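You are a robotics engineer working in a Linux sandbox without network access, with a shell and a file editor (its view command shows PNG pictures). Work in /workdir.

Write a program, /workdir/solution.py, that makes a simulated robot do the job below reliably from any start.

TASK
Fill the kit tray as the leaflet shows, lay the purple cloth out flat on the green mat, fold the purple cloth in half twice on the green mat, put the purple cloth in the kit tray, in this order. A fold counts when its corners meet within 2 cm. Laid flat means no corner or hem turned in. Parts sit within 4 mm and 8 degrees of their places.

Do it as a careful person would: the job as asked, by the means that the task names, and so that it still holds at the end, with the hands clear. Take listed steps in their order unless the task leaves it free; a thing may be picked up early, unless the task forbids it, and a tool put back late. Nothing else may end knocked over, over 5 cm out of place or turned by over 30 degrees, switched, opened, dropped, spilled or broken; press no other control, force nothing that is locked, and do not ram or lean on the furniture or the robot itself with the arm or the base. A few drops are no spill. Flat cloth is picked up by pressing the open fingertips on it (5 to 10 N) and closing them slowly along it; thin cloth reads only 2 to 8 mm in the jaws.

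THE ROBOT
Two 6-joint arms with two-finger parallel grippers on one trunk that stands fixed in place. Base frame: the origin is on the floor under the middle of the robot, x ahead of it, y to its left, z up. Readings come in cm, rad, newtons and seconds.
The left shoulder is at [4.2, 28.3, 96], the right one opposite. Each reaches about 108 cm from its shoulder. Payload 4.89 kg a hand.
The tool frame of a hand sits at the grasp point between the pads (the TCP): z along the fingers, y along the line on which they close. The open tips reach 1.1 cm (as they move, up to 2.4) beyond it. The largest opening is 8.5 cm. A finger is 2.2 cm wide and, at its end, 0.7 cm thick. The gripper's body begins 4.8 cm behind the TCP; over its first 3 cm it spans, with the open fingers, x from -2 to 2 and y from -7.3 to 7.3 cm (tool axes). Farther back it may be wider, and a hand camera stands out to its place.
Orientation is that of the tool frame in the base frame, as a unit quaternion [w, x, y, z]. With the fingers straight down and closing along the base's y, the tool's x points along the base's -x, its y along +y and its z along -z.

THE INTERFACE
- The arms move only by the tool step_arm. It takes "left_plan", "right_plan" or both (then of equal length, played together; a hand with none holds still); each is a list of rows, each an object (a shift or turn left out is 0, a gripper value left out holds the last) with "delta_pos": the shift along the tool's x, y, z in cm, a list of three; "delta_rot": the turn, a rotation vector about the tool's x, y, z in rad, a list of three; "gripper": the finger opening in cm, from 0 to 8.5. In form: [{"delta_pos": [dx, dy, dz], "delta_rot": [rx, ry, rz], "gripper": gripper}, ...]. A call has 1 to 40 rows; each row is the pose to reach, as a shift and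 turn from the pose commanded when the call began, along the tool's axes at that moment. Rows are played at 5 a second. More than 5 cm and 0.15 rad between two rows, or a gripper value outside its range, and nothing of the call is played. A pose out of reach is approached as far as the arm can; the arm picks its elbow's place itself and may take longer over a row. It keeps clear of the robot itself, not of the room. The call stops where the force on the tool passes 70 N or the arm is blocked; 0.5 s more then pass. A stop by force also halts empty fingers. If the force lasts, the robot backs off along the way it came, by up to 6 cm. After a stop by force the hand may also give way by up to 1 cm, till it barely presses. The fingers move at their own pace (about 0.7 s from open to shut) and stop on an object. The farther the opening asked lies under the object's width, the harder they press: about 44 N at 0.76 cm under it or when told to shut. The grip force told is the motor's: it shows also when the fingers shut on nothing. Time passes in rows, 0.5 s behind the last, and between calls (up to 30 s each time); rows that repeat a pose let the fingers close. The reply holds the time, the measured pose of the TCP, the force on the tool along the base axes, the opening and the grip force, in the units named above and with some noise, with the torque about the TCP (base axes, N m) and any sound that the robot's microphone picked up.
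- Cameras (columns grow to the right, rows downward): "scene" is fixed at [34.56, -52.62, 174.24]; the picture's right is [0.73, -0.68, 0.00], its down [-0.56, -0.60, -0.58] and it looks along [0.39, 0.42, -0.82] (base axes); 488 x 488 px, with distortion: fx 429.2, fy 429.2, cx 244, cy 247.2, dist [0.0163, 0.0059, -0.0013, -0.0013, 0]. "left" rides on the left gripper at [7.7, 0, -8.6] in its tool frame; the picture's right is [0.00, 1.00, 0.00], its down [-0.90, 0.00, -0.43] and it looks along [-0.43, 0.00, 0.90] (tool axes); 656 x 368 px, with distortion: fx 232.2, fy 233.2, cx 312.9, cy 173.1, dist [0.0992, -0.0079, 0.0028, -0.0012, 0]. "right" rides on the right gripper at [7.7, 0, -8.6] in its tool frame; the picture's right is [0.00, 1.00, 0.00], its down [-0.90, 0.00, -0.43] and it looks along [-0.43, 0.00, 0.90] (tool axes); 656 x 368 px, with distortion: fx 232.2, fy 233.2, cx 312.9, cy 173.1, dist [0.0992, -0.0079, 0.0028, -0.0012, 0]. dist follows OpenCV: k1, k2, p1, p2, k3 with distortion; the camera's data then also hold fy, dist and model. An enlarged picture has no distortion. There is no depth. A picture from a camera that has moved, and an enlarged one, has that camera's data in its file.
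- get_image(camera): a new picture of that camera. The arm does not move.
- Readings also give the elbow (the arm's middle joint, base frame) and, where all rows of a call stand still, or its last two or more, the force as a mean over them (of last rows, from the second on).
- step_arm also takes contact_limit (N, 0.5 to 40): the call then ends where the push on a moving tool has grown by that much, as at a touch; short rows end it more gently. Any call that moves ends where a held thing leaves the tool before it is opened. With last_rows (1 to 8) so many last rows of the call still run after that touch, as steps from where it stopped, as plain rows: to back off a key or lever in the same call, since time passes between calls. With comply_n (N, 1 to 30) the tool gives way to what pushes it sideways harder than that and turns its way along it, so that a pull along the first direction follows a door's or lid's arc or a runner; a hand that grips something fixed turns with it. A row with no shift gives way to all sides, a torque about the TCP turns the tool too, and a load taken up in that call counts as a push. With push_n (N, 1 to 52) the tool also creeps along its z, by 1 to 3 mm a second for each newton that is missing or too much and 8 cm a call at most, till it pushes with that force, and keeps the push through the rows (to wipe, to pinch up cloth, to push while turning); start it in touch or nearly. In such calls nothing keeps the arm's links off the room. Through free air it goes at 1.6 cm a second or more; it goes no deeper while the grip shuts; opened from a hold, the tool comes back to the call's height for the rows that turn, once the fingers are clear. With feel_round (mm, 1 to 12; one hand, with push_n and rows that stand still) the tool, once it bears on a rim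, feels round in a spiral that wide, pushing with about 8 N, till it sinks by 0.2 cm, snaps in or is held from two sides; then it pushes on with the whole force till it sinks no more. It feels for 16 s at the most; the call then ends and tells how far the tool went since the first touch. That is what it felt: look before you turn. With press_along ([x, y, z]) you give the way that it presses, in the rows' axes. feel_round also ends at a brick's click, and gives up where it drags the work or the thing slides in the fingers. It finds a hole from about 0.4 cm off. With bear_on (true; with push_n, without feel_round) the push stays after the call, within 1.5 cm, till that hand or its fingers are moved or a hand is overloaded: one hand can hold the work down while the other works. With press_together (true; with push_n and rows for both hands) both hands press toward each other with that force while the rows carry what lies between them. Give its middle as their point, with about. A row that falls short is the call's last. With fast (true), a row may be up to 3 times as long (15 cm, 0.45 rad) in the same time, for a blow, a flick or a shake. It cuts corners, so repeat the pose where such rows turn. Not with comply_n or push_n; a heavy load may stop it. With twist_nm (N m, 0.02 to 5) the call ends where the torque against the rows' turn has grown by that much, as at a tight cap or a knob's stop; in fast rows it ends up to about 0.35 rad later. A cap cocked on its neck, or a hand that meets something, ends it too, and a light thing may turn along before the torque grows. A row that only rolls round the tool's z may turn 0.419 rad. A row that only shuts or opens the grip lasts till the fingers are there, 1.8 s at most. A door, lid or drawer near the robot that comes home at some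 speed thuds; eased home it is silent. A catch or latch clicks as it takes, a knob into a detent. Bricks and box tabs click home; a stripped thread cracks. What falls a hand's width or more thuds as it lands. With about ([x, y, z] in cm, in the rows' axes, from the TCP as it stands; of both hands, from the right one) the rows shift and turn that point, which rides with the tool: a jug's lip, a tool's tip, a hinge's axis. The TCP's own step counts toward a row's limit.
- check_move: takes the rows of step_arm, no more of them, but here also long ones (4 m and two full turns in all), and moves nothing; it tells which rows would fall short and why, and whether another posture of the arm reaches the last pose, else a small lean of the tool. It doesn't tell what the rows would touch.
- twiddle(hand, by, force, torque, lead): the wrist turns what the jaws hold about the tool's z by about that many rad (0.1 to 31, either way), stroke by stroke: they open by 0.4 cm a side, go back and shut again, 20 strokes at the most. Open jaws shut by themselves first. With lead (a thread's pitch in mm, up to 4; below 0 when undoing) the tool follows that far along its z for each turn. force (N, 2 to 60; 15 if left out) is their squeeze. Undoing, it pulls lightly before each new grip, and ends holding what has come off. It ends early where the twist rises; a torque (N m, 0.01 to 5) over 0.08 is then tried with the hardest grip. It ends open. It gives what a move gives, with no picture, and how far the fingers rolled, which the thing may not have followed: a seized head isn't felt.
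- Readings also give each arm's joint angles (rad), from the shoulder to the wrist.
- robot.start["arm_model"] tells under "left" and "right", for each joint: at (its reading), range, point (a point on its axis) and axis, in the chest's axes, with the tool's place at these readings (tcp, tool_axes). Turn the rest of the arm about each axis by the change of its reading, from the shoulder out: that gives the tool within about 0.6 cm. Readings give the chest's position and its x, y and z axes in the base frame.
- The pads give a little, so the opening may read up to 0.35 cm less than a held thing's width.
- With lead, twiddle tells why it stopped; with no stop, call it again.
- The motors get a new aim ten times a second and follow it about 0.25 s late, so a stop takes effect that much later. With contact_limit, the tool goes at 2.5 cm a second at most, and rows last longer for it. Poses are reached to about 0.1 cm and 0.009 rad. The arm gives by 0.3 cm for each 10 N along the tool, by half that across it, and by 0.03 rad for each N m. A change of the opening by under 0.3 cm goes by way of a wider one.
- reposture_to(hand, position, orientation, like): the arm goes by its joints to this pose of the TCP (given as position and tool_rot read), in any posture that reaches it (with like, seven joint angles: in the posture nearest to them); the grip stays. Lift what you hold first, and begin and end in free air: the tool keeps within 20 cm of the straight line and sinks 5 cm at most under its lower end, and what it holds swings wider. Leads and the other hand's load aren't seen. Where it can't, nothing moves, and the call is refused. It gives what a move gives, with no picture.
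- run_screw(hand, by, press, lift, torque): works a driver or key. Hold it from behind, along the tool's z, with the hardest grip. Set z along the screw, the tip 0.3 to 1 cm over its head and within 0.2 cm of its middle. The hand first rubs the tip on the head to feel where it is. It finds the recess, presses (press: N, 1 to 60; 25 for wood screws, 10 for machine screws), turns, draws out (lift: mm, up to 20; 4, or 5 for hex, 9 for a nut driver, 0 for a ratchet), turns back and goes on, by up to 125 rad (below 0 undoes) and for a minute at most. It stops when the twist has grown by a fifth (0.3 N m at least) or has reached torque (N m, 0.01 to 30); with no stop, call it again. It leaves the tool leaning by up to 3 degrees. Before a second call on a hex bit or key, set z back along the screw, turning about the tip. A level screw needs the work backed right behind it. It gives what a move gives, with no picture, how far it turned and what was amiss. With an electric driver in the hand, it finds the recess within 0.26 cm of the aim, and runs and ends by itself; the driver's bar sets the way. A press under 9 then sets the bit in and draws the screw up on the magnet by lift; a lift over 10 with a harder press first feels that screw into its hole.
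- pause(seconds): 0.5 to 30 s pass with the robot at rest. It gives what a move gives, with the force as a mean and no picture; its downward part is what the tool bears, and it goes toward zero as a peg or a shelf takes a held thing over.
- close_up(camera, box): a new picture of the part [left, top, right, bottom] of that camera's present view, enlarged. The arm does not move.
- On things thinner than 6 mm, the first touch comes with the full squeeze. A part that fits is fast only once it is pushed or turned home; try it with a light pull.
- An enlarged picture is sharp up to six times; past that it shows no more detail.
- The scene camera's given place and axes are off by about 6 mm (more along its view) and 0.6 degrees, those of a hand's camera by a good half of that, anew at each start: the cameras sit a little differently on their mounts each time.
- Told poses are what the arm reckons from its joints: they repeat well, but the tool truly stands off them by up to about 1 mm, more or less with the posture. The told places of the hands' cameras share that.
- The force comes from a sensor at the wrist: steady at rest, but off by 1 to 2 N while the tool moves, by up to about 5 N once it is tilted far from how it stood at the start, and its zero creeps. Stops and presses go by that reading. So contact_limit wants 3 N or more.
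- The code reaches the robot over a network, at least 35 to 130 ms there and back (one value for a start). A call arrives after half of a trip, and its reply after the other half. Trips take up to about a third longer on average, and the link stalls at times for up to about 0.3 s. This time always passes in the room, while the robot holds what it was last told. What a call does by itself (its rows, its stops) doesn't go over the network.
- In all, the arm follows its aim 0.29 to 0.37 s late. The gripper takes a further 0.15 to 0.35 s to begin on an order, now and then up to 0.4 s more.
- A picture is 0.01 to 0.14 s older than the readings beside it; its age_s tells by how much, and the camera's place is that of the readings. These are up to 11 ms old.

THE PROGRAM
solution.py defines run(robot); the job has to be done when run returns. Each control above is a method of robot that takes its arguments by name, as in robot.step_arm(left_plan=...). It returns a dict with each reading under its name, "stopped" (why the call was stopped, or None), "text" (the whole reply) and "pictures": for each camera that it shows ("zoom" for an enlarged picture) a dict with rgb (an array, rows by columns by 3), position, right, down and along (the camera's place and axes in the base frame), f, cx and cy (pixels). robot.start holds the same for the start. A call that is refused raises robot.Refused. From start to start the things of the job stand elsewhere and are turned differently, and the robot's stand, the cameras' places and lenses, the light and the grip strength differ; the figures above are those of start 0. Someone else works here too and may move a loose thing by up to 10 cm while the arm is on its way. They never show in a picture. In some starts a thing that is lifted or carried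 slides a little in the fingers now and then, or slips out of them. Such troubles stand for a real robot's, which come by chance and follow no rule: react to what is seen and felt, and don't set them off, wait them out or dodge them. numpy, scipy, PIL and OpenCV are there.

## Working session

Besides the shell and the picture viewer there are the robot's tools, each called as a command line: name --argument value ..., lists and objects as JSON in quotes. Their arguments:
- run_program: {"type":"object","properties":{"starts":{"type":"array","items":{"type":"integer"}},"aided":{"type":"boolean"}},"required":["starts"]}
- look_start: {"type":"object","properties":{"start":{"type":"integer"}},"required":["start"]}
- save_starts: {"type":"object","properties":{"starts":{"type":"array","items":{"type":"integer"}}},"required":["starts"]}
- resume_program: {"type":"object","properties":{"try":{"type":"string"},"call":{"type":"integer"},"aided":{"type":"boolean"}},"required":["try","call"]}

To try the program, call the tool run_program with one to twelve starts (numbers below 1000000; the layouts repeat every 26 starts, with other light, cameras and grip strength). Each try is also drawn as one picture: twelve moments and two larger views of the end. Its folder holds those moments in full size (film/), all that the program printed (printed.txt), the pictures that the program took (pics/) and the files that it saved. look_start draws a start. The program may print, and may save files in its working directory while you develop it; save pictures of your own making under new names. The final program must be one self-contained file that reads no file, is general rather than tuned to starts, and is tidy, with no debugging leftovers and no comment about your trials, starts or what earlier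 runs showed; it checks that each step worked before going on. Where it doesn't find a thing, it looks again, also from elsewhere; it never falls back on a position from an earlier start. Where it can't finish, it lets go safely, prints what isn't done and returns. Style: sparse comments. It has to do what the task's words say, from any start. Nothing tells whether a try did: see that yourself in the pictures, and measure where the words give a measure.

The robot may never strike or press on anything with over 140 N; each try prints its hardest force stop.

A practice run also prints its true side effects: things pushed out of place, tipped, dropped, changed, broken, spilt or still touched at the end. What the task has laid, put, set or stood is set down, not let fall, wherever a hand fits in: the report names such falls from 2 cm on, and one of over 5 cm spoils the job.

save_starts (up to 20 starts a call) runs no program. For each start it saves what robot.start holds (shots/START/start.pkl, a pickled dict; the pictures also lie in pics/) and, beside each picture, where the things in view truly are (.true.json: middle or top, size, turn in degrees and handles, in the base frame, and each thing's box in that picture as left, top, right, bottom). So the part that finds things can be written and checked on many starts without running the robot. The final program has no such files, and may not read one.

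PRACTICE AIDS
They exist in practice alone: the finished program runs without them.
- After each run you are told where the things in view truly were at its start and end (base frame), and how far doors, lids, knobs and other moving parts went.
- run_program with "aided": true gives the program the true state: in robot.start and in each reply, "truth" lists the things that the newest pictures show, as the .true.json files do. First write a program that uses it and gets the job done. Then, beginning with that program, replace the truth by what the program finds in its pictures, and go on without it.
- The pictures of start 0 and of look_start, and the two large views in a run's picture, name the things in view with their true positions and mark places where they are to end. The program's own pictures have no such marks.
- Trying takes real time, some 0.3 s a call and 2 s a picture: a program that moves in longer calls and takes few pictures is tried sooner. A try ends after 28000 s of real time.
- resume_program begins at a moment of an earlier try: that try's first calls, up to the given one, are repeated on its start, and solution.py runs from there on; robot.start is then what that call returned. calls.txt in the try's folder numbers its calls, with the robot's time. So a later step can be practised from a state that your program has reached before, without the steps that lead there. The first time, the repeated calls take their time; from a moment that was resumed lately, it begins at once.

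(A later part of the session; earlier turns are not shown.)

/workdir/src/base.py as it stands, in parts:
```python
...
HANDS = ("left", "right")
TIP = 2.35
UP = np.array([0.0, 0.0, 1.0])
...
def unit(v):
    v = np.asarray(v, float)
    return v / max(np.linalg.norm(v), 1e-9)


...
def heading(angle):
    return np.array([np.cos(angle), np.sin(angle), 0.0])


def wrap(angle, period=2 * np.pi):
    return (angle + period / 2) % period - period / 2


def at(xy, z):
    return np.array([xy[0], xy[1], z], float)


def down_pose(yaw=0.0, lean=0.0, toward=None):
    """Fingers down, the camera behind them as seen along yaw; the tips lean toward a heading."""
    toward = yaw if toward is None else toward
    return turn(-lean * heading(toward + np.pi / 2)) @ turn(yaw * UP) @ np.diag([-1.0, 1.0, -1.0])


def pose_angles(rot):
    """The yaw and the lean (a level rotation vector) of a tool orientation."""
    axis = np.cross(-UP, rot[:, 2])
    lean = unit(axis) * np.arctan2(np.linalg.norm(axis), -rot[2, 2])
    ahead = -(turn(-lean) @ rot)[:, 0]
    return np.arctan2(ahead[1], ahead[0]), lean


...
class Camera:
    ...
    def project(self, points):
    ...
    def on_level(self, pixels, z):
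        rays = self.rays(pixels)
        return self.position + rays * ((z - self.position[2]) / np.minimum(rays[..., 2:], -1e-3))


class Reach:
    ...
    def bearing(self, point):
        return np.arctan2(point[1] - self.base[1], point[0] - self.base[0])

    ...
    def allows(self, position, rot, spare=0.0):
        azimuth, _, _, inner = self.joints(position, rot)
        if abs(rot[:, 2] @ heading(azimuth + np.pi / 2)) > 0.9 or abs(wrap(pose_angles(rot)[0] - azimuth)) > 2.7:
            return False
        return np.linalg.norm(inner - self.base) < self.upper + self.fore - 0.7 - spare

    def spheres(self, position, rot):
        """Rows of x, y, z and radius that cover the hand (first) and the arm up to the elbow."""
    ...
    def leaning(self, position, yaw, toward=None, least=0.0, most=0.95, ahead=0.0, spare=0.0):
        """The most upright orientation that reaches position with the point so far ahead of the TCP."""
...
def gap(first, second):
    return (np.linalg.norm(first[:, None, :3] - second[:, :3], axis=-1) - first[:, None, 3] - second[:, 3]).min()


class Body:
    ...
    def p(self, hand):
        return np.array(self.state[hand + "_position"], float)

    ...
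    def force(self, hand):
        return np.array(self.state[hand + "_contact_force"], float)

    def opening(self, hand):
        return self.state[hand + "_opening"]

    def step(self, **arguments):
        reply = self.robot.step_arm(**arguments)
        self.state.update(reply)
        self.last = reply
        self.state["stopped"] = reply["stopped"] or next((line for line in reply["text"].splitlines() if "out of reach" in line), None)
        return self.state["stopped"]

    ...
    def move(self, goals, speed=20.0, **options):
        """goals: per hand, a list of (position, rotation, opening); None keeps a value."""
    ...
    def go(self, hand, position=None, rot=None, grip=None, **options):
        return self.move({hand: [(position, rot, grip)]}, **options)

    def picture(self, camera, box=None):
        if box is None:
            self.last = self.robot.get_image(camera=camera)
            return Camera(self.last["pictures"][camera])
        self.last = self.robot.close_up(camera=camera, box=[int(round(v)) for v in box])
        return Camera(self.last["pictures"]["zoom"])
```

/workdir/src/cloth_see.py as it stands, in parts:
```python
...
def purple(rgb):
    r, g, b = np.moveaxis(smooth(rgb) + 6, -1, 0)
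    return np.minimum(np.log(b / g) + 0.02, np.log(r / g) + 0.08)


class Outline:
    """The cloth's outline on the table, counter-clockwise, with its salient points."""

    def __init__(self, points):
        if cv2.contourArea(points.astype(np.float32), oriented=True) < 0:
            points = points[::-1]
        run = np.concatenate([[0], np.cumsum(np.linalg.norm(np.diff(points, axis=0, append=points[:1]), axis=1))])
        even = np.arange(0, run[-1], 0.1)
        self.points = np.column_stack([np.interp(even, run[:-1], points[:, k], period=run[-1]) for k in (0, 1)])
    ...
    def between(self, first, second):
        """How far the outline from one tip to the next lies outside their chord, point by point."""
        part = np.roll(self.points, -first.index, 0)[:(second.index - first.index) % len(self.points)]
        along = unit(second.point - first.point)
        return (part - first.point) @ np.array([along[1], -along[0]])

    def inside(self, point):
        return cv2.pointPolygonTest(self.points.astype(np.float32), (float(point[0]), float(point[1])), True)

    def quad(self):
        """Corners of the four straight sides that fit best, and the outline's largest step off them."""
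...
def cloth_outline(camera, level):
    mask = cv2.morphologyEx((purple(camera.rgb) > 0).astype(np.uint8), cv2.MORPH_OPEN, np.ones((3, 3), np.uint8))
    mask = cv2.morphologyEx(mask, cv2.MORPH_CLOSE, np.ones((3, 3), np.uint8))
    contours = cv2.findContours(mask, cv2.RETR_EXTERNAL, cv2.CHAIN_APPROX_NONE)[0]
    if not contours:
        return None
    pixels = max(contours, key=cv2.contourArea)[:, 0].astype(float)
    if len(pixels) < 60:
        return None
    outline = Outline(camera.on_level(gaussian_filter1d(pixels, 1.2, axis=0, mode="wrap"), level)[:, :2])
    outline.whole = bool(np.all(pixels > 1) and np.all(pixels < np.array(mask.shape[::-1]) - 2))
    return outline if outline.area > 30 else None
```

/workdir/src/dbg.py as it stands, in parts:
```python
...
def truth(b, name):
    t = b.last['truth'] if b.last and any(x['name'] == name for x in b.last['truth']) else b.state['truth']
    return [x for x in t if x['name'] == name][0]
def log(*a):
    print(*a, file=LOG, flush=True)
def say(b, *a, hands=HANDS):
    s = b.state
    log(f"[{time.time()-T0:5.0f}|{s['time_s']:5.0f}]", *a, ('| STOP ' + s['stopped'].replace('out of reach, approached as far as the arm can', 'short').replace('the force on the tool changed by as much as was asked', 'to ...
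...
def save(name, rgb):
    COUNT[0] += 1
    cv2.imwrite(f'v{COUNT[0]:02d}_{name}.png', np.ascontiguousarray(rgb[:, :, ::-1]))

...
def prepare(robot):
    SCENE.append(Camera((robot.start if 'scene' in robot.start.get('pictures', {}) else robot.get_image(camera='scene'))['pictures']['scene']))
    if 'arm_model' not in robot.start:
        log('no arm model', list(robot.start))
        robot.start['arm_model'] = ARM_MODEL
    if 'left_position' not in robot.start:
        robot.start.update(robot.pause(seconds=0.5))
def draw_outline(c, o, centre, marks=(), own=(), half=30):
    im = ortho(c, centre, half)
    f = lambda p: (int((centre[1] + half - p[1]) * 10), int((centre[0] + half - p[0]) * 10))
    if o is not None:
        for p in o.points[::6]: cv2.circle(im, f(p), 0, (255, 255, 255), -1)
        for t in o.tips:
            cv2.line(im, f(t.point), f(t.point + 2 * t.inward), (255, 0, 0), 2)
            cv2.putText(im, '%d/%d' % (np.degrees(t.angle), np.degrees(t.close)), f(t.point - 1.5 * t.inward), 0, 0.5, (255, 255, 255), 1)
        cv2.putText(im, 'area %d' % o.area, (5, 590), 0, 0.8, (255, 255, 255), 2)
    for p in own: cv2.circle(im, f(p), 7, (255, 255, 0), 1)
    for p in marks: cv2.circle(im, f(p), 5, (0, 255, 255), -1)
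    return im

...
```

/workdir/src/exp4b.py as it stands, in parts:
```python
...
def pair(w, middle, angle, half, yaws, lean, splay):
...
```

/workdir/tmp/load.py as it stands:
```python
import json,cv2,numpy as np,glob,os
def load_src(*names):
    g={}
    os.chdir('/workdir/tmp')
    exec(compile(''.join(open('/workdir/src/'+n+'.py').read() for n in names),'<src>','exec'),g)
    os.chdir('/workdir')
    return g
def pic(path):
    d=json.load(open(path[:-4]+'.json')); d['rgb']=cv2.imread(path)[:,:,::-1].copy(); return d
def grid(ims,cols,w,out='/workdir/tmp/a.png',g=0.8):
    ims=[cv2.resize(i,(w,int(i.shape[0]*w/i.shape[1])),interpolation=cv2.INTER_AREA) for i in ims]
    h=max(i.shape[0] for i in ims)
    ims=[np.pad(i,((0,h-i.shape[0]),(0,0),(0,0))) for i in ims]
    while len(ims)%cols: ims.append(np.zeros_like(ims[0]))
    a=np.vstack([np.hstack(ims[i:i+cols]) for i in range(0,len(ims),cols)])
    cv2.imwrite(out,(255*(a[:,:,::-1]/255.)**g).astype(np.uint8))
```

View /workdir/tmp/a.png

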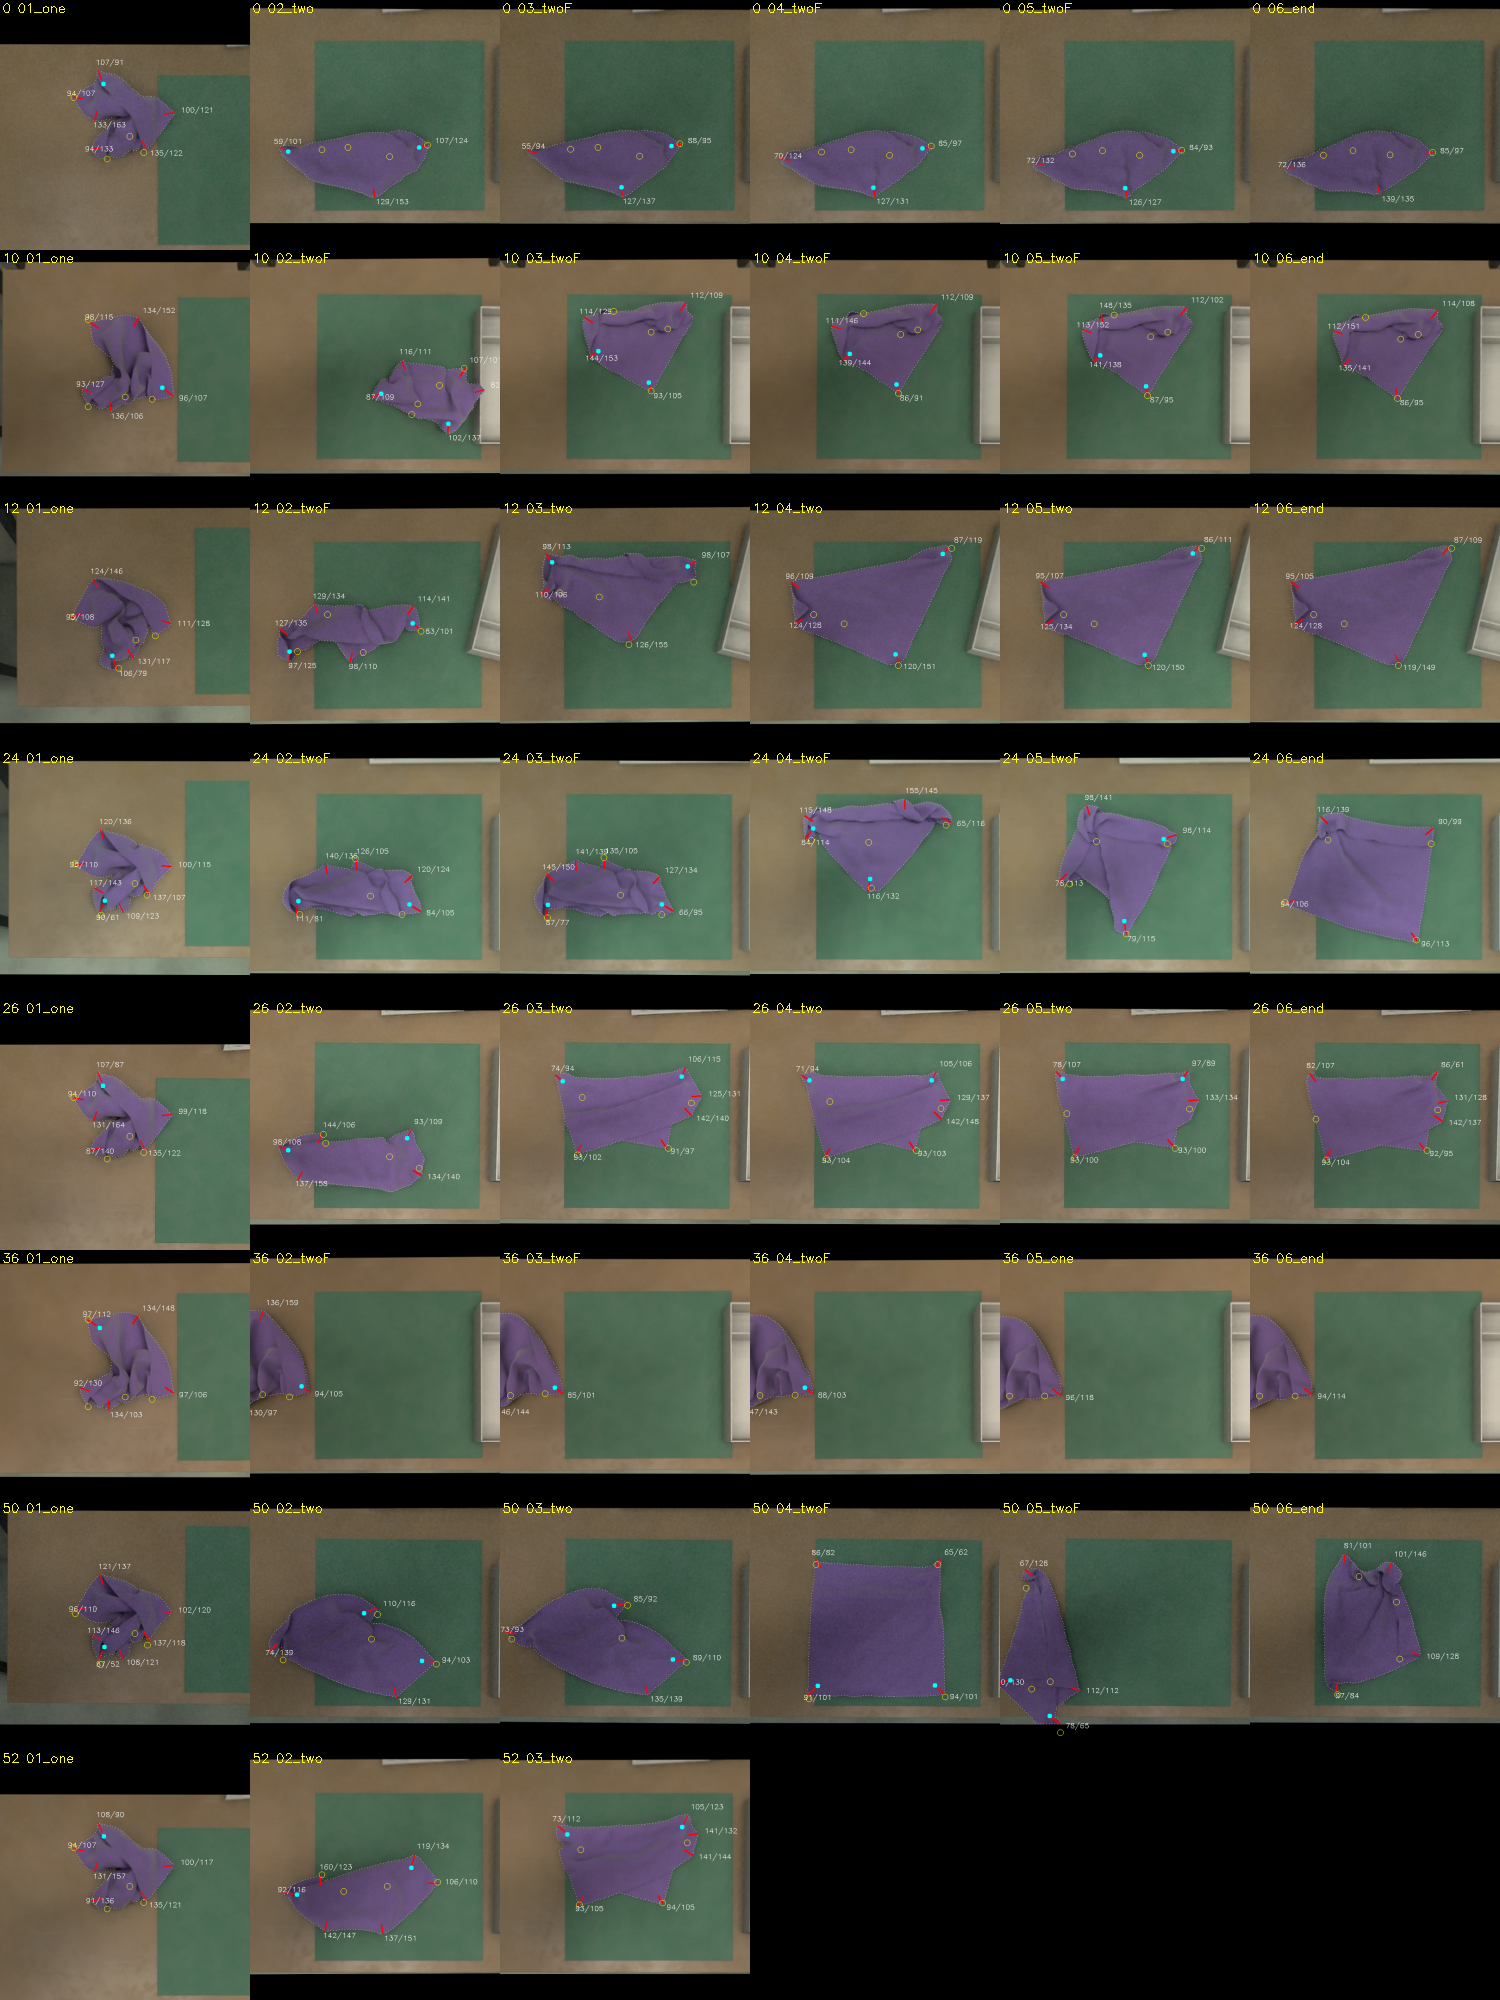

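```bash
cd /workdir; mkdir -p src/old; cp src/cloth_act.py src/old/cloth_act_v1.py; mv src/exp[1-7]*.py src/expc*.py src/old/
cat > src/cloth_act.py <<'EOF'


SIDE = 29.5
REST = {"left": np.array([56.0, 42.0, 104.0]), "right": np.array([56.0, -38.0, 104.0])}
OUTWARD = {"left": 1.0, "right": -1.0}


def tip_offset(rot):
    """From the TCP to where the shut fingertips meet a level surface."""
    return rot @ np.array([-0.9 * np.tanh(rot[2, 0] / 0.12), -0.5 * np.tanh(rot[2, 1] / 0.12), TIP])


def tip_goal(tip, rot, grip=None):
    return tip - tip_offset(rot), rot, grip


def angle_of(vector):
    return np.arctan2(vector[1], vector[0])


def bell(excess, width):
    return np.exp(-(max(excess, 0) / width) ** 2)


class Slipped(Exception):
    pass


class ClothHands:
    """Looking at the cloth, pinching it up, carrying it and letting it go."""

    def __init__(self, body, mat, edge):
        self.body, self.mat, self.level, self.edge = body, mat[:2], mat[2], edge
        self.where = self.mat
        self.random = np.random.default_rng(0)

    def tip(self, hand):
        return self.body.p(hand) + tip_offset(self.body.r(hand))

    def yaw(self, hand):
        return pose_angles(self.body.r(hand))[0]

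    def carried(self, hand, tip, yaw):
        reach = self.body.reach[hand]
        rot = reach.leaning(tip, yaw, ahead=TIP, spare=1.0)
        return tip_goal(tip, down_pose(yaw, 0.95, reach.bearing(tip)) if rot is None else rot)

    def clearance(self, goals):
        return gap(*[self.body.reach[hand].spheres(*goals[hand][:2]) for hand in HANDS])

    def withdraw(self):
        body = self.body
        low = [hand for hand in HANDS if self.tip(hand)[2] < self.level + 13]
        if low:
            body.move({hand: [self.carried(hand, at(self.tip(hand) - 4 * body.r(hand)[:, 2], self.level + 14), self.yaw(hand))[:1] + (None, None)] for hand in low}, speed=24)
        body.go("right", REST["right"], down_pose(), speed=24)

    def look(self, name="look"):
        body = self.body
        self.withdraw()
        for _ in range(3):
            spot = np.array([self.mat[0] - 8, np.clip(self.where[1], 10, 45), self.level + 44])
            body.go("left", spot, body.reach["left"].leaning(spot, 0.0, 0.0, least=0.08), 8.5, speed=24)
            camera = body.picture("left")
            outline = cloth_outline(camera, self.level + 0.1)
            if outline is None:
                self.where = self.mat + [0, self.random.uniform(-10, 35)]
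                continue
            self.where = outline.centre
            if abs(np.clip(self.where[1], 10, 45) - spot[1]) < 14:
                break
        if outline is None:
            return None
        camera = body.picture("left", box_around(camera, np.column_stack([outline.points, np.full(len(outline.points), self.level)]), 14))
        outline = cloth_outline(camera, self.level + 0.1) or outline
        t = truth(body, 'purple cloth')  #DBG
        self.truth = t  #DBG
        self.picture = camera, outline, np.array([self.mat[0] - 2, outline.centre[1]])  #DBG
        say(body, name, t['own_corners'], t['lies_open'], t['top_z'], 'area', round(outline.area), 'off', round(outline.quad()[1], 2), hands=[])  #DBG
        return outline

    def note(self, name, marks=()):  #DBG
        save(name, draw_outline(*self.picture, marks=marks, own=self.truth['own_corners'], half=25))  #DBG

    def pinch_poses(self, hand, point, ridge, offs=(0, 15, -15, 30, -30, 45, -45, 60, -60), splays=(0.0,)):
        """(cost, orientation) of the ways to pinch up a ridge that runs along a heading."""
        reach, tip, found = self.body.reach[hand], at(point, self.level), []
        for off in np.radians(offs):
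            for yaw in (wrap(ridge + off), wrap(ridge + off + np.pi)):
                if abs(yaw) > 2.3:
                    continue
                ahead = yaw if np.cos(yaw - reach.bearing(tip)) > 0 else yaw + np.pi
                for splay in splays:
                    rot = reach.leaning(tip + 5 * UP, yaw, ahead + np.pi * (splay < 0), least=abs(splay), most=0.8, ahead=TIP, spare=1.0)
                    if rot is not None and reach.allows(tip - tip_offset(rot), rot):
                        found.append((abs(off) + 1.5 * np.arccos(-rot[2, 2]), rot))
        return found

    def press(self, hands, force):
        body = self.body
        for hand in hands:
            free = body.force(hand)
            for _ in range(4):
                body.step(**{hand + "_plan": [{}] * 3}, push_n=force)
                if (free - body.force(hand)) @ body.r(hand)[:, 2] > 0.55 * force:
                    break

    def come_down(self, grips, opening, height=0.6):
        """Bring the fingertips over their points; False if the way is barred."""
        goals = {hand: [tip_goal(at(point, self.level + z), rot, opening) for z in (10, 4)] for hand, (point, rot) in grips.items()}
        for hand in grips:
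            if np.linalg.norm(self.tip(hand)[:2] - grips[hand][0]) < 4 and self.tip(hand)[2] < self.level + 10:
                goals[hand][0] = goals[hand][1]
        return not (self.body.move(goals, speed=24)
                    or self.body.move({hand: [tip_goal(at(point, self.level + height), rot)] for hand, (point, rot) in grips.items()}, speed=12))

    def pinch(self, grips, opening=4.0):
        """Pinch the cloth up at (point, orientation) for each hand; gives the hands that hold it."""
        body = self.body
        if not self.come_down(grips, opening):
            say(body, 'barred')  #DBG
            return []
        self.press(grips, 6)
        rows = [{"gripper": float(width), "delta_pos": [0.03 * (i % 2), 0, 0]} for i, width in enumerate(np.linspace(opening, 0, 13)[1:])]
        if body.step(**{hand + "_plan": rows + [{}] * 3 for hand in grips}, push_n=6):
            body.step(**{hand + "_plan": [{"gripper": 0.0}] for hand in grips})
        body.move({hand: [(body.p(hand) + 2 * UP, None, 0.0)] for hand in grips}, speed=6)
        say(body, 'pinched', [np.round(np.degrees([pose_angles(r)[0], np.arccos(-r[2, 2])])).tolist() for _, r in grips.values()], hands=grips)  #DBG
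        return self.holding(grips)

    def holding(self, hands=HANDS):
        return [hand for hand in hands if 0.08 < self.body.opening(hand) < 2.0]

    def pinch_firmly(self, grips, inwards, opening=4.0):
        """Pinch, and where a hand stays empty try again a little farther in."""
        held = self.pinch(grips, opening)
        for deeper in (0.6, 1.5):
            if len(held) < len(grips) and not self.body.state["stopped"]:
                held += self.pinch({hand: (point + deeper * inwards[hand], rot) for hand, (point, rot) in grips.items() if hand not in held}, opening)
        return held

    def carry(self, goals, **options):
        stopped = self.body.move(goals, **options)
        if stopped:  #DBG
            say(self.body, 'carry')  #DBG
        if len(self.holding(goals)) < len(goals) or (stopped and "contact_limit" not in options):
            raise Slipped

    def let_go(self, hands, opening=4.5):
        body = self.body
        if hands:
            body.step(**{hand + "_plan": [{"gripper": opening}] for hand in hands})
            body.move({hand: [(body.p(hand) - 5 * body.r(hand)[:, 2], None, None)] for hand in hands}, speed=12)

    def draw_out(self, hand):
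        """Hang the cloth from one hand and draw it out along the table."""
        side, x, lane = OUTWARD[hand], self.mat[0] - 3, self.mat[1] - (0 if hand == "left" else -6)
        yaw = np.clip(self.yaw(hand), -1.0, 1.0)
        start = self.tip(hand)
        path = [self.carried(hand, at(start, max(start[2], self.level + 20)), self.yaw(hand))]
        path += [self.carried(hand, np.array([x, lane + side * y, self.level + z]), yaw) for y, z in ((-14, 44), (-15, 40), (-5, 32), (12, 12), (27, 1.5))]
        self.carry({hand: path}, speed=20)
        self.let_go([hand])
        self.where = np.array([x, lane + side * 10])

    def set_down(self):
        """After a mishap, put whatever still hangs from the hands back on the table."""
        body, held = self.body, self.holding()
        say(body, 'set down', held)  #DBG
        if len(held) == 2:
            middle = (self.tip("left") + self.tip("right")) / 2
            body.move({hand: [(body.p(hand) + at(self.mat - [5, 0], z) - middle, None, None) for z in (max(middle[2], self.level + 5), self.level + 3)] for hand in held}, speed=15)
            return self.let_go(held)
        for hand in set(HANDS) - set(held):
            body.move({hand: [(body.p(hand) + 6 * UP, None, 4.5), (REST[hand], down_pose(), None)]}, speed=24)
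        for hand in held:
            try:
                self.draw_out(hand)
            except Slipped:
                body.go(hand, *self.carried(hand, at(self.mat - [5, 0], self.level + 3), 0.0))
                self.let_go([hand])


class Spreader(ClothHands):
    """Opens the cloth out: whatever trails when it is drawn over the table is one of its corners."""

    def __init__(self, *arguments):
        super().__init__(*arguments)
        self.trail, self.released, self.failed = None, [], []

    def corner_chance(self, tip, outline):
        shape = bell(tip.angle - 1.70, 0.3) * bell(tip.close - 2.0, 0.4) * bell(1.4 - tip.angle, 0.4)
        if self.trail is None:
            return 0.6 * shape
        depths = outline.points @ self.trail
        trailing = np.clip((-tip.inward @ self.trail - 0.4) / 0.25, 0, 1) * np.clip(((tip.point @ self.trail - depths.min()) / np.ptp(depths) - 0.4) / 0.2, 0, 1)
        return 0.55 * shape + 0.45 * trailing

    def doubt(self, point):
        return 0.6 * sum(np.linalg.norm(point - failed) < 4 for failed in self.failed)

    def usable_tips(self, outline):
        tips = [tip for tip in outline.tips if tip.point[0] > self.edge + 1.0 and (tip.point + 2.8 * tip.inward)[0] > self.edge + 2.5]
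        for tip in tips:
            tip.chance, tip.grip = self.corner_chance(tip, outline), tip.point + 2.8 * tip.inward
        return tips

    def pairs(self, outline):
        """(worth, first, second) for the places, in counter-clockwise order, that may share a hem."""
        tips, found = self.usable_tips(outline), []
        couples = [(first, second) for first in tips for second in tips if first is not second]
        for tip in tips:
            for way in (1, -1):
                end = outline.straight_run(tip, way) if tip.chance > 0.4 else None
                if end is not None and end.point[0] > self.edge + 3:
                    end.chance, end.grip = 0.0, end.point + 2.0 * end.inward
                    couples.append((tip, end)[::way])
        for first, second in couples:
            length, off = np.linalg.norm(second.point - first.point), outline.between(first, second)
            if length < 12 or off.max() > 4:
                continue
            straight, share = bell(np.abs(off).max() - 0.5, 1.2), min(length / SIDE, 1.0)
            worth = first.chance * second.chance * (1.7 + 1.3 * straight * bell(abs(length - SIDE + 0.2) - 1.2, 2.0))
            worth += max(first.chance, second.chance) * (0.4 + 0.9 * straight * share) + 0.4 * share
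            worth -= 0.25 * max(length - SIDE - 2, 0) + 0.12 * off.max() + self.doubt(first.grip) + self.doubt(second.grip)
            if len(self.released) == 2 and all(min(np.linalg.norm(tip.grip - point) for point in self.released) < 7 for tip in (first, second)):
                worth -= 1.2
            found.append((worth + self.random.normal(0, 0.05), first, second))
        return sorted(found, key=lambda pair: -pair[0])

    def plan_pair(self, first, second):
        """The cheapest way to take two places with the two hands, or None."""
        best = None
        for tips, way in (((second, first), 1), ((first, second), -1)):
            swing = wrap(np.pi / 2 - angle_of(tips[0].grip - tips[1].grip))
            if abs(swing) > 1.9:
                continue
            options = []
            for hand, tip in zip(HANDS, tips):
                poses = self.pinch_poses(hand, tip.grip, angle_of(tip.inward), splays=(0.0, 0.4, -0.4, 0.7))
                poses = [(cost + 0.5 * max(abs(pose_angles(rot)[0] + swing) - 0.8, 0), rot) for cost, rot in poses]
                options.append(sorted(poses, key=lambda pose: pose[0])[:14])
            half = np.linalg.norm(tips[0].grip - tips[1].grip) / 2
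            for cost, rots in sorted(((a[0] + b[0], (a[1], b[1])) for a in options[0] for b in options[1]), key=lambda both: both[0]):
                grips = {hand: (tip.grip, rot) for hand, tip, rot in zip(HANDS, tips, rots)}
                yaws = np.clip([pose_angles(rot)[0] + swing for rot in rots], -2.0, 2.0)
                hanging = {hand: goals[0] for hand, goals in self.pair_path([(at(self.mat - [10, 0], self.level + 30), np.pi / 2, half, yaws)]).items()}
                if self.clearance({hand: tip_goal(at(point, self.level), rot) for hand, (point, rot) in grips.items()}) > 1.5 and self.clearance(hanging) > 0.5:
                    cost += 0.4 * abs(swing) + 0.3 * (way < 0)
                    if best is None or cost < best.cost:
                        square = [wrap(-OUTWARD[hand] * np.pi * (2 + way) / 4 - angle_of(tip.inward) - swing) for hand, tip in zip(HANDS, tips)]
                        best = SimpleNamespace(cost=cost, grips=grips, way=way, yaws=yaws, square_yaws=np.clip(yaws + np.clip(square, -1.2, 1.2), -2.0, 2.0),
                                               inwards={hand: tip.inward for hand, tip in zip(HANDS, tips)})
                    break
        return best

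    def pair_path(self, stations):
        """Both hands' goals for stations of (middle, heading to the left hand, half span, yaws)."""
        return {hand: [self.carried(hand, middle + OUTWARD[hand] * half * heading(angle), yaws[k]) for middle, angle, half, yaws in stations] for k, hand in enumerate(HANDS)}

    def pair_now(self):
        left, right = self.tip("left"), self.tip("right")
        return (left + right) / 2, np.pi / 2 + wrap(angle_of(left - right) - np.pi / 2), np.linalg.norm(left - right) / 2, np.array([self.yaw(hand) for hand in HANDS])

    def shake_out(self, outline):
        choices = []
        for tip in self.usable_tips(outline):
            worth = 3 * tip.chance + np.linalg.norm(tip.point - outline.centre) / 10 - 2 * self.doubt(tip.grip) + self.random.normal(0, 0.1)
            for hand in HANDS:
                choices += [(0.4 * cost + 0.2 * abs(pose_angles(rot)[0]) + 0.5 * (hand == "right") - worth, hand, tip, rot)
                            for cost, rot in self.pinch_poses(hand, tip.grip, angle_of(tip.inward))]
        if not choices:
            choices = [(cost, hand, SimpleNamespace(grip=outline.centre, inward=np.array([-1.0, 0.0])), rot) for hand in HANDS for cost, rot in self.pinch_poses(hand, outline.centre, 0.0)]
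        _, hand, tip, rot = min(choices, key=lambda choice: choice[0])
        self.note('one', [tip.grip])  #DBG
        if hand == "right":
            self.body.go("left", REST["left"], down_pose(), speed=24)
        if not self.pinch_firmly({hand: (tip.grip, rot)}, {hand: tip.inward}):
            self.failed.append(tip.grip)
            return self.let_go([hand])
        self.draw_out(hand)
        self.trail, self.released, self.failed = np.array([0.0, -OUTWARD[hand]]), [], []

    def spread(self, plan):
        """Lift the cloth by two places, draw it taut between them and pull it over the table."""
        body = self.body
        held = self.pinch_firmly(plan.grips, plan.inwards)
        if len(held) < 2:
            self.failed += [point for hand, (point, _) in plan.grips.items() if hand not in held]
            return self.let_go(HANDS)
        middle, angle, half, yaws = self.pair_now()
        half -= 0.3
        low, hang = middle + 5 * UP, at(self.mat - [10, 0], self.level + 32)
        goals = self.pair_path([(low + t * (hang - low), angle + t * (np.pi / 2 - angle), half, yaws + t * (plan.yaws - yaws)) for t in (0.33, 0.67, 1.0)])
        self.carry({hand: [(body.p(hand) + 5 * UP, None, None)] + goals[hand] for hand in HANDS}, speed=18)
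        self.carry({hand: [(body.p(hand) + OUTWARD[hand] * (20 - half) * heading(np.pi / 2), None, None)] for hand in HANDS}, speed=2.5, contact_limit=4)
        half = self.pair_now()[2] - 0.4
        whole = 22.5 < 2 * half < 27
        yaws = plan.square_yaws if whole else plan.yaws
        say(body, 'taut', round(half * 2, 1), truth(body, 'purple cloth')['own_corners'], hands=[])  #DBG

        def draw(path):
            self.carry(self.pair_path([(np.array([x, self.mat[1], self.level + z]), np.pi / 2, half, yaws) for x, z in path]), speed=15)

        edge = self.edge
        if plan.way > 0:
            end = edge + 17 if whole else next((x for x in np.arange(edge + 34, edge + 17, -1) if self.both_reach(x, half, yaws)), edge + 17)
            draw([(edge - 4.5, 31), (edge - 4.5, 20), (edge + 4.5, 9), (edge + 12.5, 4), (end, 3)])
        else:
            far = next((x for x in np.arange(edge + 34, edge + 22, -1) if self.both_reach(x, half, yaws, 30, 0.95)), edge + 22)
            draw(([(far, 31), (far - 1, 28)] if whole else [(far - 6, 40), (far, 36), (far - 3, 29)]) + [(far - 9, 24.5), (far - 19, 15), (edge + 2, 3)])
            draw([(edge + 2 - np.clip(self.trailing_length() - 20, 0.1, 8), 2.5)])
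        say(body, 'laid', plan.way, whole)  #DBG
        self.trail, self.released, self.failed = np.array([-plan.way, 0.0]), [self.tip(hand)[:2] for hand in HANDS], []
        self.let_go(HANDS, 5.0)
        self.where = self.mat

    def both_reach(self, x, half, yaws, height=3, most=0.65):
        return all(self.body.reach[hand].leaning(np.array([x, self.mat[1] + OUTWARD[hand] * half, self.level + height]), yaw, most=most, ahead=TIP, spare=1.0) is not None
                   for hand, yaw in zip(HANDS, yaws))

    def trailing_length(self):
        """How far the cloth lies beyond the hands that hold it."""
        middle, lengths = self.pair_now()[0], [0.0]
        for hand in HANDS:
            camera = self.body.picture(hand)
            points = camera.on_level(np.argwhere(purple_mask(camera.rgb))[:, ::-1], self.level) - middle if purple_mask(camera.rgb).any() else np.zeros((1, 3))
            points = points[(np.abs(points[:, 1]) < 22) & (points[:, 0] < 40)]
            lengths.append(np.sort(points[:, 0])[-40] if len(points) > 200 else 0.0)
            save('trail', camera.rgb) if False else None  #DBG
        log('trailing', np.round(lengths, 1))  #DBG
        return max(lengths)

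    def slide(self, starts, ends):
        """Pull the cloth along the table under two pressed fingertips."""
        body, grips = self.body, {}
        for hand in HANDS:
            reach, farthest = body.reach[hand], max(starts[hand], ends[hand], key=lambda point: np.linalg.norm(point - body.reach[hand].base[:2]))
            rot = reach.leaning(at(farthest, self.level + 3), reach.bearing(farthest), ahead=TIP, spare=1.0)
            grips[hand] = starts[hand], down_pose(reach.bearing(farthest), 0.9) if rot is None else rot
        if self.come_down(grips, 2.5):
            self.press(HANDS, 8)
            body.move({hand: [(body.p(hand) + at(ends[hand] - starts[hand], 0), None, None)] for hand in HANDS}, speed=5, push_n=8)
            say(body, 'slid')  #DBG
            body.move({hand: [(body.p(hand) - 4 * body.r(hand)[:, 2], None, None)] for hand in HANDS}, speed=10)
        self.released = [point + ends["left"] - starts["left"] for point in self.released]
        self.where = self.mat

    def centre_on_mat(self, corners, side):
        """Slide the cloth by two corners to where those of its far (1) or near (-1) hem belong."""
        corners = sorted(corners, key=lambda corner: -corner[1])
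        across, half = unit(corners[0] - corners[1]), np.linalg.norm(corners[0] - corners[1]) / 2
        inward, inset = side * np.array([-across[1], across[0]]), 3.5
        starts = {hand: corner + inset * inward - OUTWARD[hand] * 3 * across for hand, corner in zip(HANDS, corners)}
        ends = {hand: self.mat + [side * (SIDE / 2 - inset) - 0.8, OUTWARD[hand] * (half - 2.9)] for hand in HANDS}
        self.note('slide', starts.values())  #DBG
        self.slide(starts, ends)

    def pull_in(self, outline):
        """If the cloth hangs over the table's edge and its far side is no use, slide it on."""
        if outline.points[:, 0].min() > self.edge + 0.7 or outline.points[:, 0].max() > self.edge + 27:
            return False
        corners = [outline.points[np.argmax(outline.points @ [1, side])] for side in (1, -1)]
        width, depth = np.linalg.norm(corners[0] - corners[1]), np.mean(corners, 0)[0] - self.edge
        square = abs(width - SIDE) < 1.5 and outline.area > 0.95 * width * depth and outline.quad()[1] < 1.5
        if width < 16 or not (square or self.trail is None or self.trail[0] < 0):
            return False
        self.centre_on_mat(corners, 1)
        return True

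    def is_flat(self, outline):
        corners, off = outline.quad()
        sides = np.linalg.norm(corners - np.roll(corners, 1, 0), axis=1)
        return off < 0.8 and outline.area > 0.955 * SIDE ** 2 and np.abs(sides - SIDE).max() < 1.2 and all(outline.inside(corner) > -1.0 for corner in corners)

    def lay_flat(self, rounds=8):
        """Gives the outline of the cloth lying flat on the mat, or None."""
        best, stale, slides = 0.0, 0, 0
        for _ in range(rounds):
            outline = self.look()
            if outline is None:
                return None
            if self.is_flat(outline):
                corners = outline.quad()[0]
                if np.abs(corners - self.mat).max() < 17.5:
                    self.note('flat')  #DBG
                    return outline
                side = 1 if outline.centre[0] < self.mat[0] + 0.5 else -1
                self.centre_on_mat(sorted(corners, key=lambda corner: -side * corner[0])[:2], side)
                continue
            if slides < 2 and self.pull_in(outline):
                slides += 1
                continue
            best, stale, slides = max(best, outline.area), 0 if outline.area > best + 25 else stale + 1, 0
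            choice = None
            if stale < 4 and (self.trail is not None or outline.area > 0.45 * SIDE ** 2):
                for worth, first, second in self.pairs(outline)[:6]:
                    plan = self.plan_pair(first, second) if choice is None or worth > choice[0] else None
                    log('   pair', round(worth, 2), np.round([first.chance, second.chance], 2), np.round(first.point), np.round(second.point), plan and round(plan.cost, 2))  #DBG
                    if plan is not None and worth - 0.25 * plan.cost > (0.2 if choice is None else choice[0]):
                        choice = worth - 0.25 * plan.cost, plan
            try:
                if choice is None:
                    best, stale = 0.0, 0
                    self.shake_out(outline)
                else:
                    self.note('two' + '-+'[choice[1].way > 0], [point for point, _ in choice[1].grips.values()])  #DBG
                    self.spread(choice[1])
            except Slipped:
                self.set_down()
                self.trail, self.released, self.failed = None, [], []
        self.look()  #DBG
        self.note('end')  #DBG
        return None
EOF
python3 - <<'EOF'
import re
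s=open('/workdir/src/cloth_see.py').read()
s=s.replace('''class Outline:''','''def purple_mask(rgb):
    mask = cv2.morphologyEx((purple(rgb) > 0).astype(np.uint8), cv2.MORPH_OPEN, np.ones((3, 3), np.uint8))
    return cv2.morphologyEx(mask, cv2.MORPH_CLOSE, np.ones((3, 3), np.uint8))


def box_around(camera, points, margin):
    pixels, size = camera.project(points), np.array(camera.rgb.shape[1::-1])
    low = np.clip(pixels.min(0) - margin, 0, size - 20)
    return [*low, *np.clip(pixels.max(0) + margin, low + 20, size)]


class Outline:''')
s=s.replace('''    def inside(self, point):''','''    def straight_run(self, tip, way):
        """A place shortly before the end of the straight side that leaves a tip, or None if it is short."""
        order = (tip.index + way * np.arange(min(320, len(self.points) // 2))) % len(self.points)
        part, count = self.points[order], 30
        for count in range(30, len(part), 5):
            along = unit(part[count] - part[10])
            if np.abs((part[10:count] - part[10]) @ np.array([along[1], -along[0]])).max() > 0.8:
                break
        if count < 160:
            return None
        along = way * unit(part[count - 25] - part[count - 60])
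        return SimpleNamespace(index=order[count - 35], point=part[count - 35], inward=np.array([-along[1], along[0]]))

    def inside(self, point):''')
s=s.replace('''    mask = cv2.morphologyEx((purple(camera.rgb) > 0).astype(np.uint8), cv2.MORPH_OPEN, np.ones((3, 3), np.uint8))
    mask = cv2.morphologyEx(mask, cv2.MORPH_CLOSE, np.ones((3, 3), np.uint8))
    contours''','''    mask = purple_mask(camera.rgb)
    contours''')
open('/workdir/src/cloth_see.py','w').write(s)
s=open('/workdir/src/dbg.py').read()
s=s.replace("cv2.putText(im, 'area %d' % o.area, (5, 590), 0, 0.8, (255, 255, 255), 2)","cv2.putText(im, 'area %d' % o.area, (5, im.shape[0] - 8), 0, 0.8, (255, 255, 255), 2)")
s=s.replace("cv2.putText(im, '%d/%d' % (np.degrees(t.angle), np.degrees(t.close)), f(t.point - 1.5 * t.inward), 0, 0.5, (255, 255, 255), 1)","cv2.putText(im, '%d/%d' % (np.degrees(t.angle), np.degrees(t.close)), f(t.point - 2.0 * t.inward + [0, 3]), 0, 0.6, (255, 255, 255), 2)")
s=s.replace("cv2.circle(im, f(p), 7, (255, 255, 0), 1)","cv2.circle(im, f(p), 8, (255, 255, 0), 2)").replace("cv2.circle(im, f(p), 5, (0, 255, 255), -1)","cv2.circle(im, f(p), 7, (0, 255, 255), -1)")
open('/workdir/src/dbg.py','w').write(s)
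EOF
cat > src/t_unfold.py <<'EOF'

def run(robot):
    prepare(robot)
    b = Body(robot)
    mat = np.array(truth(b, 'green mat')['top'])
    w = Spreader(b, mat + [0, 2, 0], mat[0] - 20.5)
    w.random = np.random.default_rng(int(robot.start['pictures']['scene']['rgb'].sum()))
    w.where = np.array(truth(b, 'purple cloth')['centre'])[:2]
    o = w.lay_flat()
    print('flat' if o else 'not flat', b.state['time_s'])
EOF
cd src; cat base.py dbg.py cloth_see.py cloth_act.py t_unfold.py > ../solution.py; cd ..; python3 -m py_compile solution.py && echo ok
cat > tmp/t4.py <<'EOF'
import sys,pickle,time; sys.path.insert(0,'/workdir/tmp')
from load import *
g=load_src('base','dbg','cloth_see','cloth_act'); globals().update(g)
class R: pass
r=R(); r.start=pickle.load(open('shots/0/start.pkl','rb'))
b=Body(r); g['log']=print
for d,mat in (('009_start0',(81.5,11.5)),('009_start50',(86.5,16.5)),('009_start26',(81.5,11.5))):
  w=Spreader(b,np.array([*mat,74.2]),mat[0]-20.5)
  for k,f in enumerate(sorted(glob.glob('runs/'+d+'/pics/*zoom*.png'))[1:3]):
    o=cloth_outline(Camera(pic(f)),74.3); w.trail=np.array([0,-1.]) if k==0 else np.array([-1.,0])
    print(f)
    for worth,a,c in w.pairs(o)[:4]:
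        t=time.time(); p=w.plan_pair(a,c)
        print('  ',round(worth,2),np.round([a.chance,c.chance],2),a.point.round(),c.point.round(),p and (round(p.cost,2),p.way,p.yaws.round(2),p.square_yaws.round(2)),round(time.time()-t,2))
EOF
python3 tmp/t4.py
```

```text
ok
runs/009_start0/pics/019_zoom.png
   0.53 [0.78 0.25] [77.  5.] [77. 37.] (np.float64(0.39), 1, array([ 1.03, -1.32]), array([ 0.79, -0.79])) 0.04
   0.37 [0.   0.78] [66. 17.] [77.  5.] (np.float64(0.89), -1, array([-0.56,  0.91]), array([-0.79,  0.52])) 0.04
   0.04 [0.25 0.  ] [77. 37.] [66. 17.] (np.float64(0.76), -1, array([1.43, 0.49]), array([2.  , 0.79])) 0.04
runs/009_start0/pics/033_zoom.png
   0.88 [0.46 0.55] [66. 17.] [77.  4.] (np.float64(0.71), -1, array([-0.59,  1.09]), array([-0.79,  0.79])) 0.04
   0.59 [0.   0.46] [69. 29.] [66. 17.] (np.float64(0.92), -1, array([-0.04,  0.82]), array([-0.79,  1.31])) 0.04
   0.33 [0.17 0.46] [76. 37.] [66. 17.] (np.float64(0.81), -1, array([-1.54,  0.43]), array([-0.79,  0.79])) 0.04
   -0.01 [0.55 0.17] [77.  4.] [76. 37.] (np.float64(0.54), 1, array([ 1.19, -1.45]), array([ 0.79, -0.79])) 0.04
runs/009_start50/pics/018_zoom.png
   1.85 [1.   0.76] [79.  9.] [90. 21.] (np.float64(0.34), 1, array([-0.5 , -0.93]), array([ 0.7 , -0.79])) 0.06
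   0.35 [0.16 0.01] [81. 44.] [71. 17.] (np.float64(0.44), -1, array([-0.5 ,  0.63]), array([-0.79,  0.79])) 0.04
runs/009_start50/pics/031_zoom.png
   0.99 [0.55 0.55] [79.  8.] [91. 21.] (np.float64(0.32), 1, array([-0.6 , -0.85]), array([ 0.6 , -0.79])) 0.05
   0.64 [0.5 0. ] [85. 47.] [75. 31.] (np.float64(2.12), -1, array([-1.2,  0.6]), array([-0.79,  1.31])) 0.07
   0.63 [0.  0.5] [93. 35.] [85. 47.] None 0.07
   0.46 [0.   0.45] [75. 31.] [72. 17.] (np.float64(0.43), -1, array([-0.18,  0.5 ]), array([-0.79,  0.79])) 0.04
runs/009_start26/pics/018_zoom.png
   1.21 [0.61 0.55] [80.  9.] [77. 37.] (np.float64(0.19), 1, array([ 1.12, -0.53]), array([ 0.79, -0.79])) 0.03
   0.59 [0.61 0.  ] [80.  9.] [80. 28.] (np.float64(0.02), 1, array([-0.29, -0.51]), array([ 0.79, -0.79])) 0.03
   0.18 [0.   0.45] [70. 33.] [71.  7.] (np.float64(0.42), -1, array([-0.52,  1.04]), array([-0.79,  0.79])) 0.03
runs/009_start26/pics/036_zoom.png
   2.51 [1. 1.] [75. 27.] [77.  8.] (np.float64(0.33), -1, array([-0.58,  0.55]), array([-0.79,  0.79])) 0.04
   1.97 [0.52 1.  ] [92. 31.] [75. 27.] (np.float64(2.4), -1, array([-1.01,  1.29]), array([-0.79,  1.31])) 0.16
   1.27 [0.41 0.52] [94.  3.] [92. 31.] (np.float64(0.67), 1, array([ 0.82, -0.41]), array([ 0.79, -0.79])) 0.08
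   0.95 [0. 1.] [90. 31.] [75. 27.] (np.float64(2.31), -1, array([-0.04,  1.3 ]), array([-0.79,  1.31])) 0.17
```

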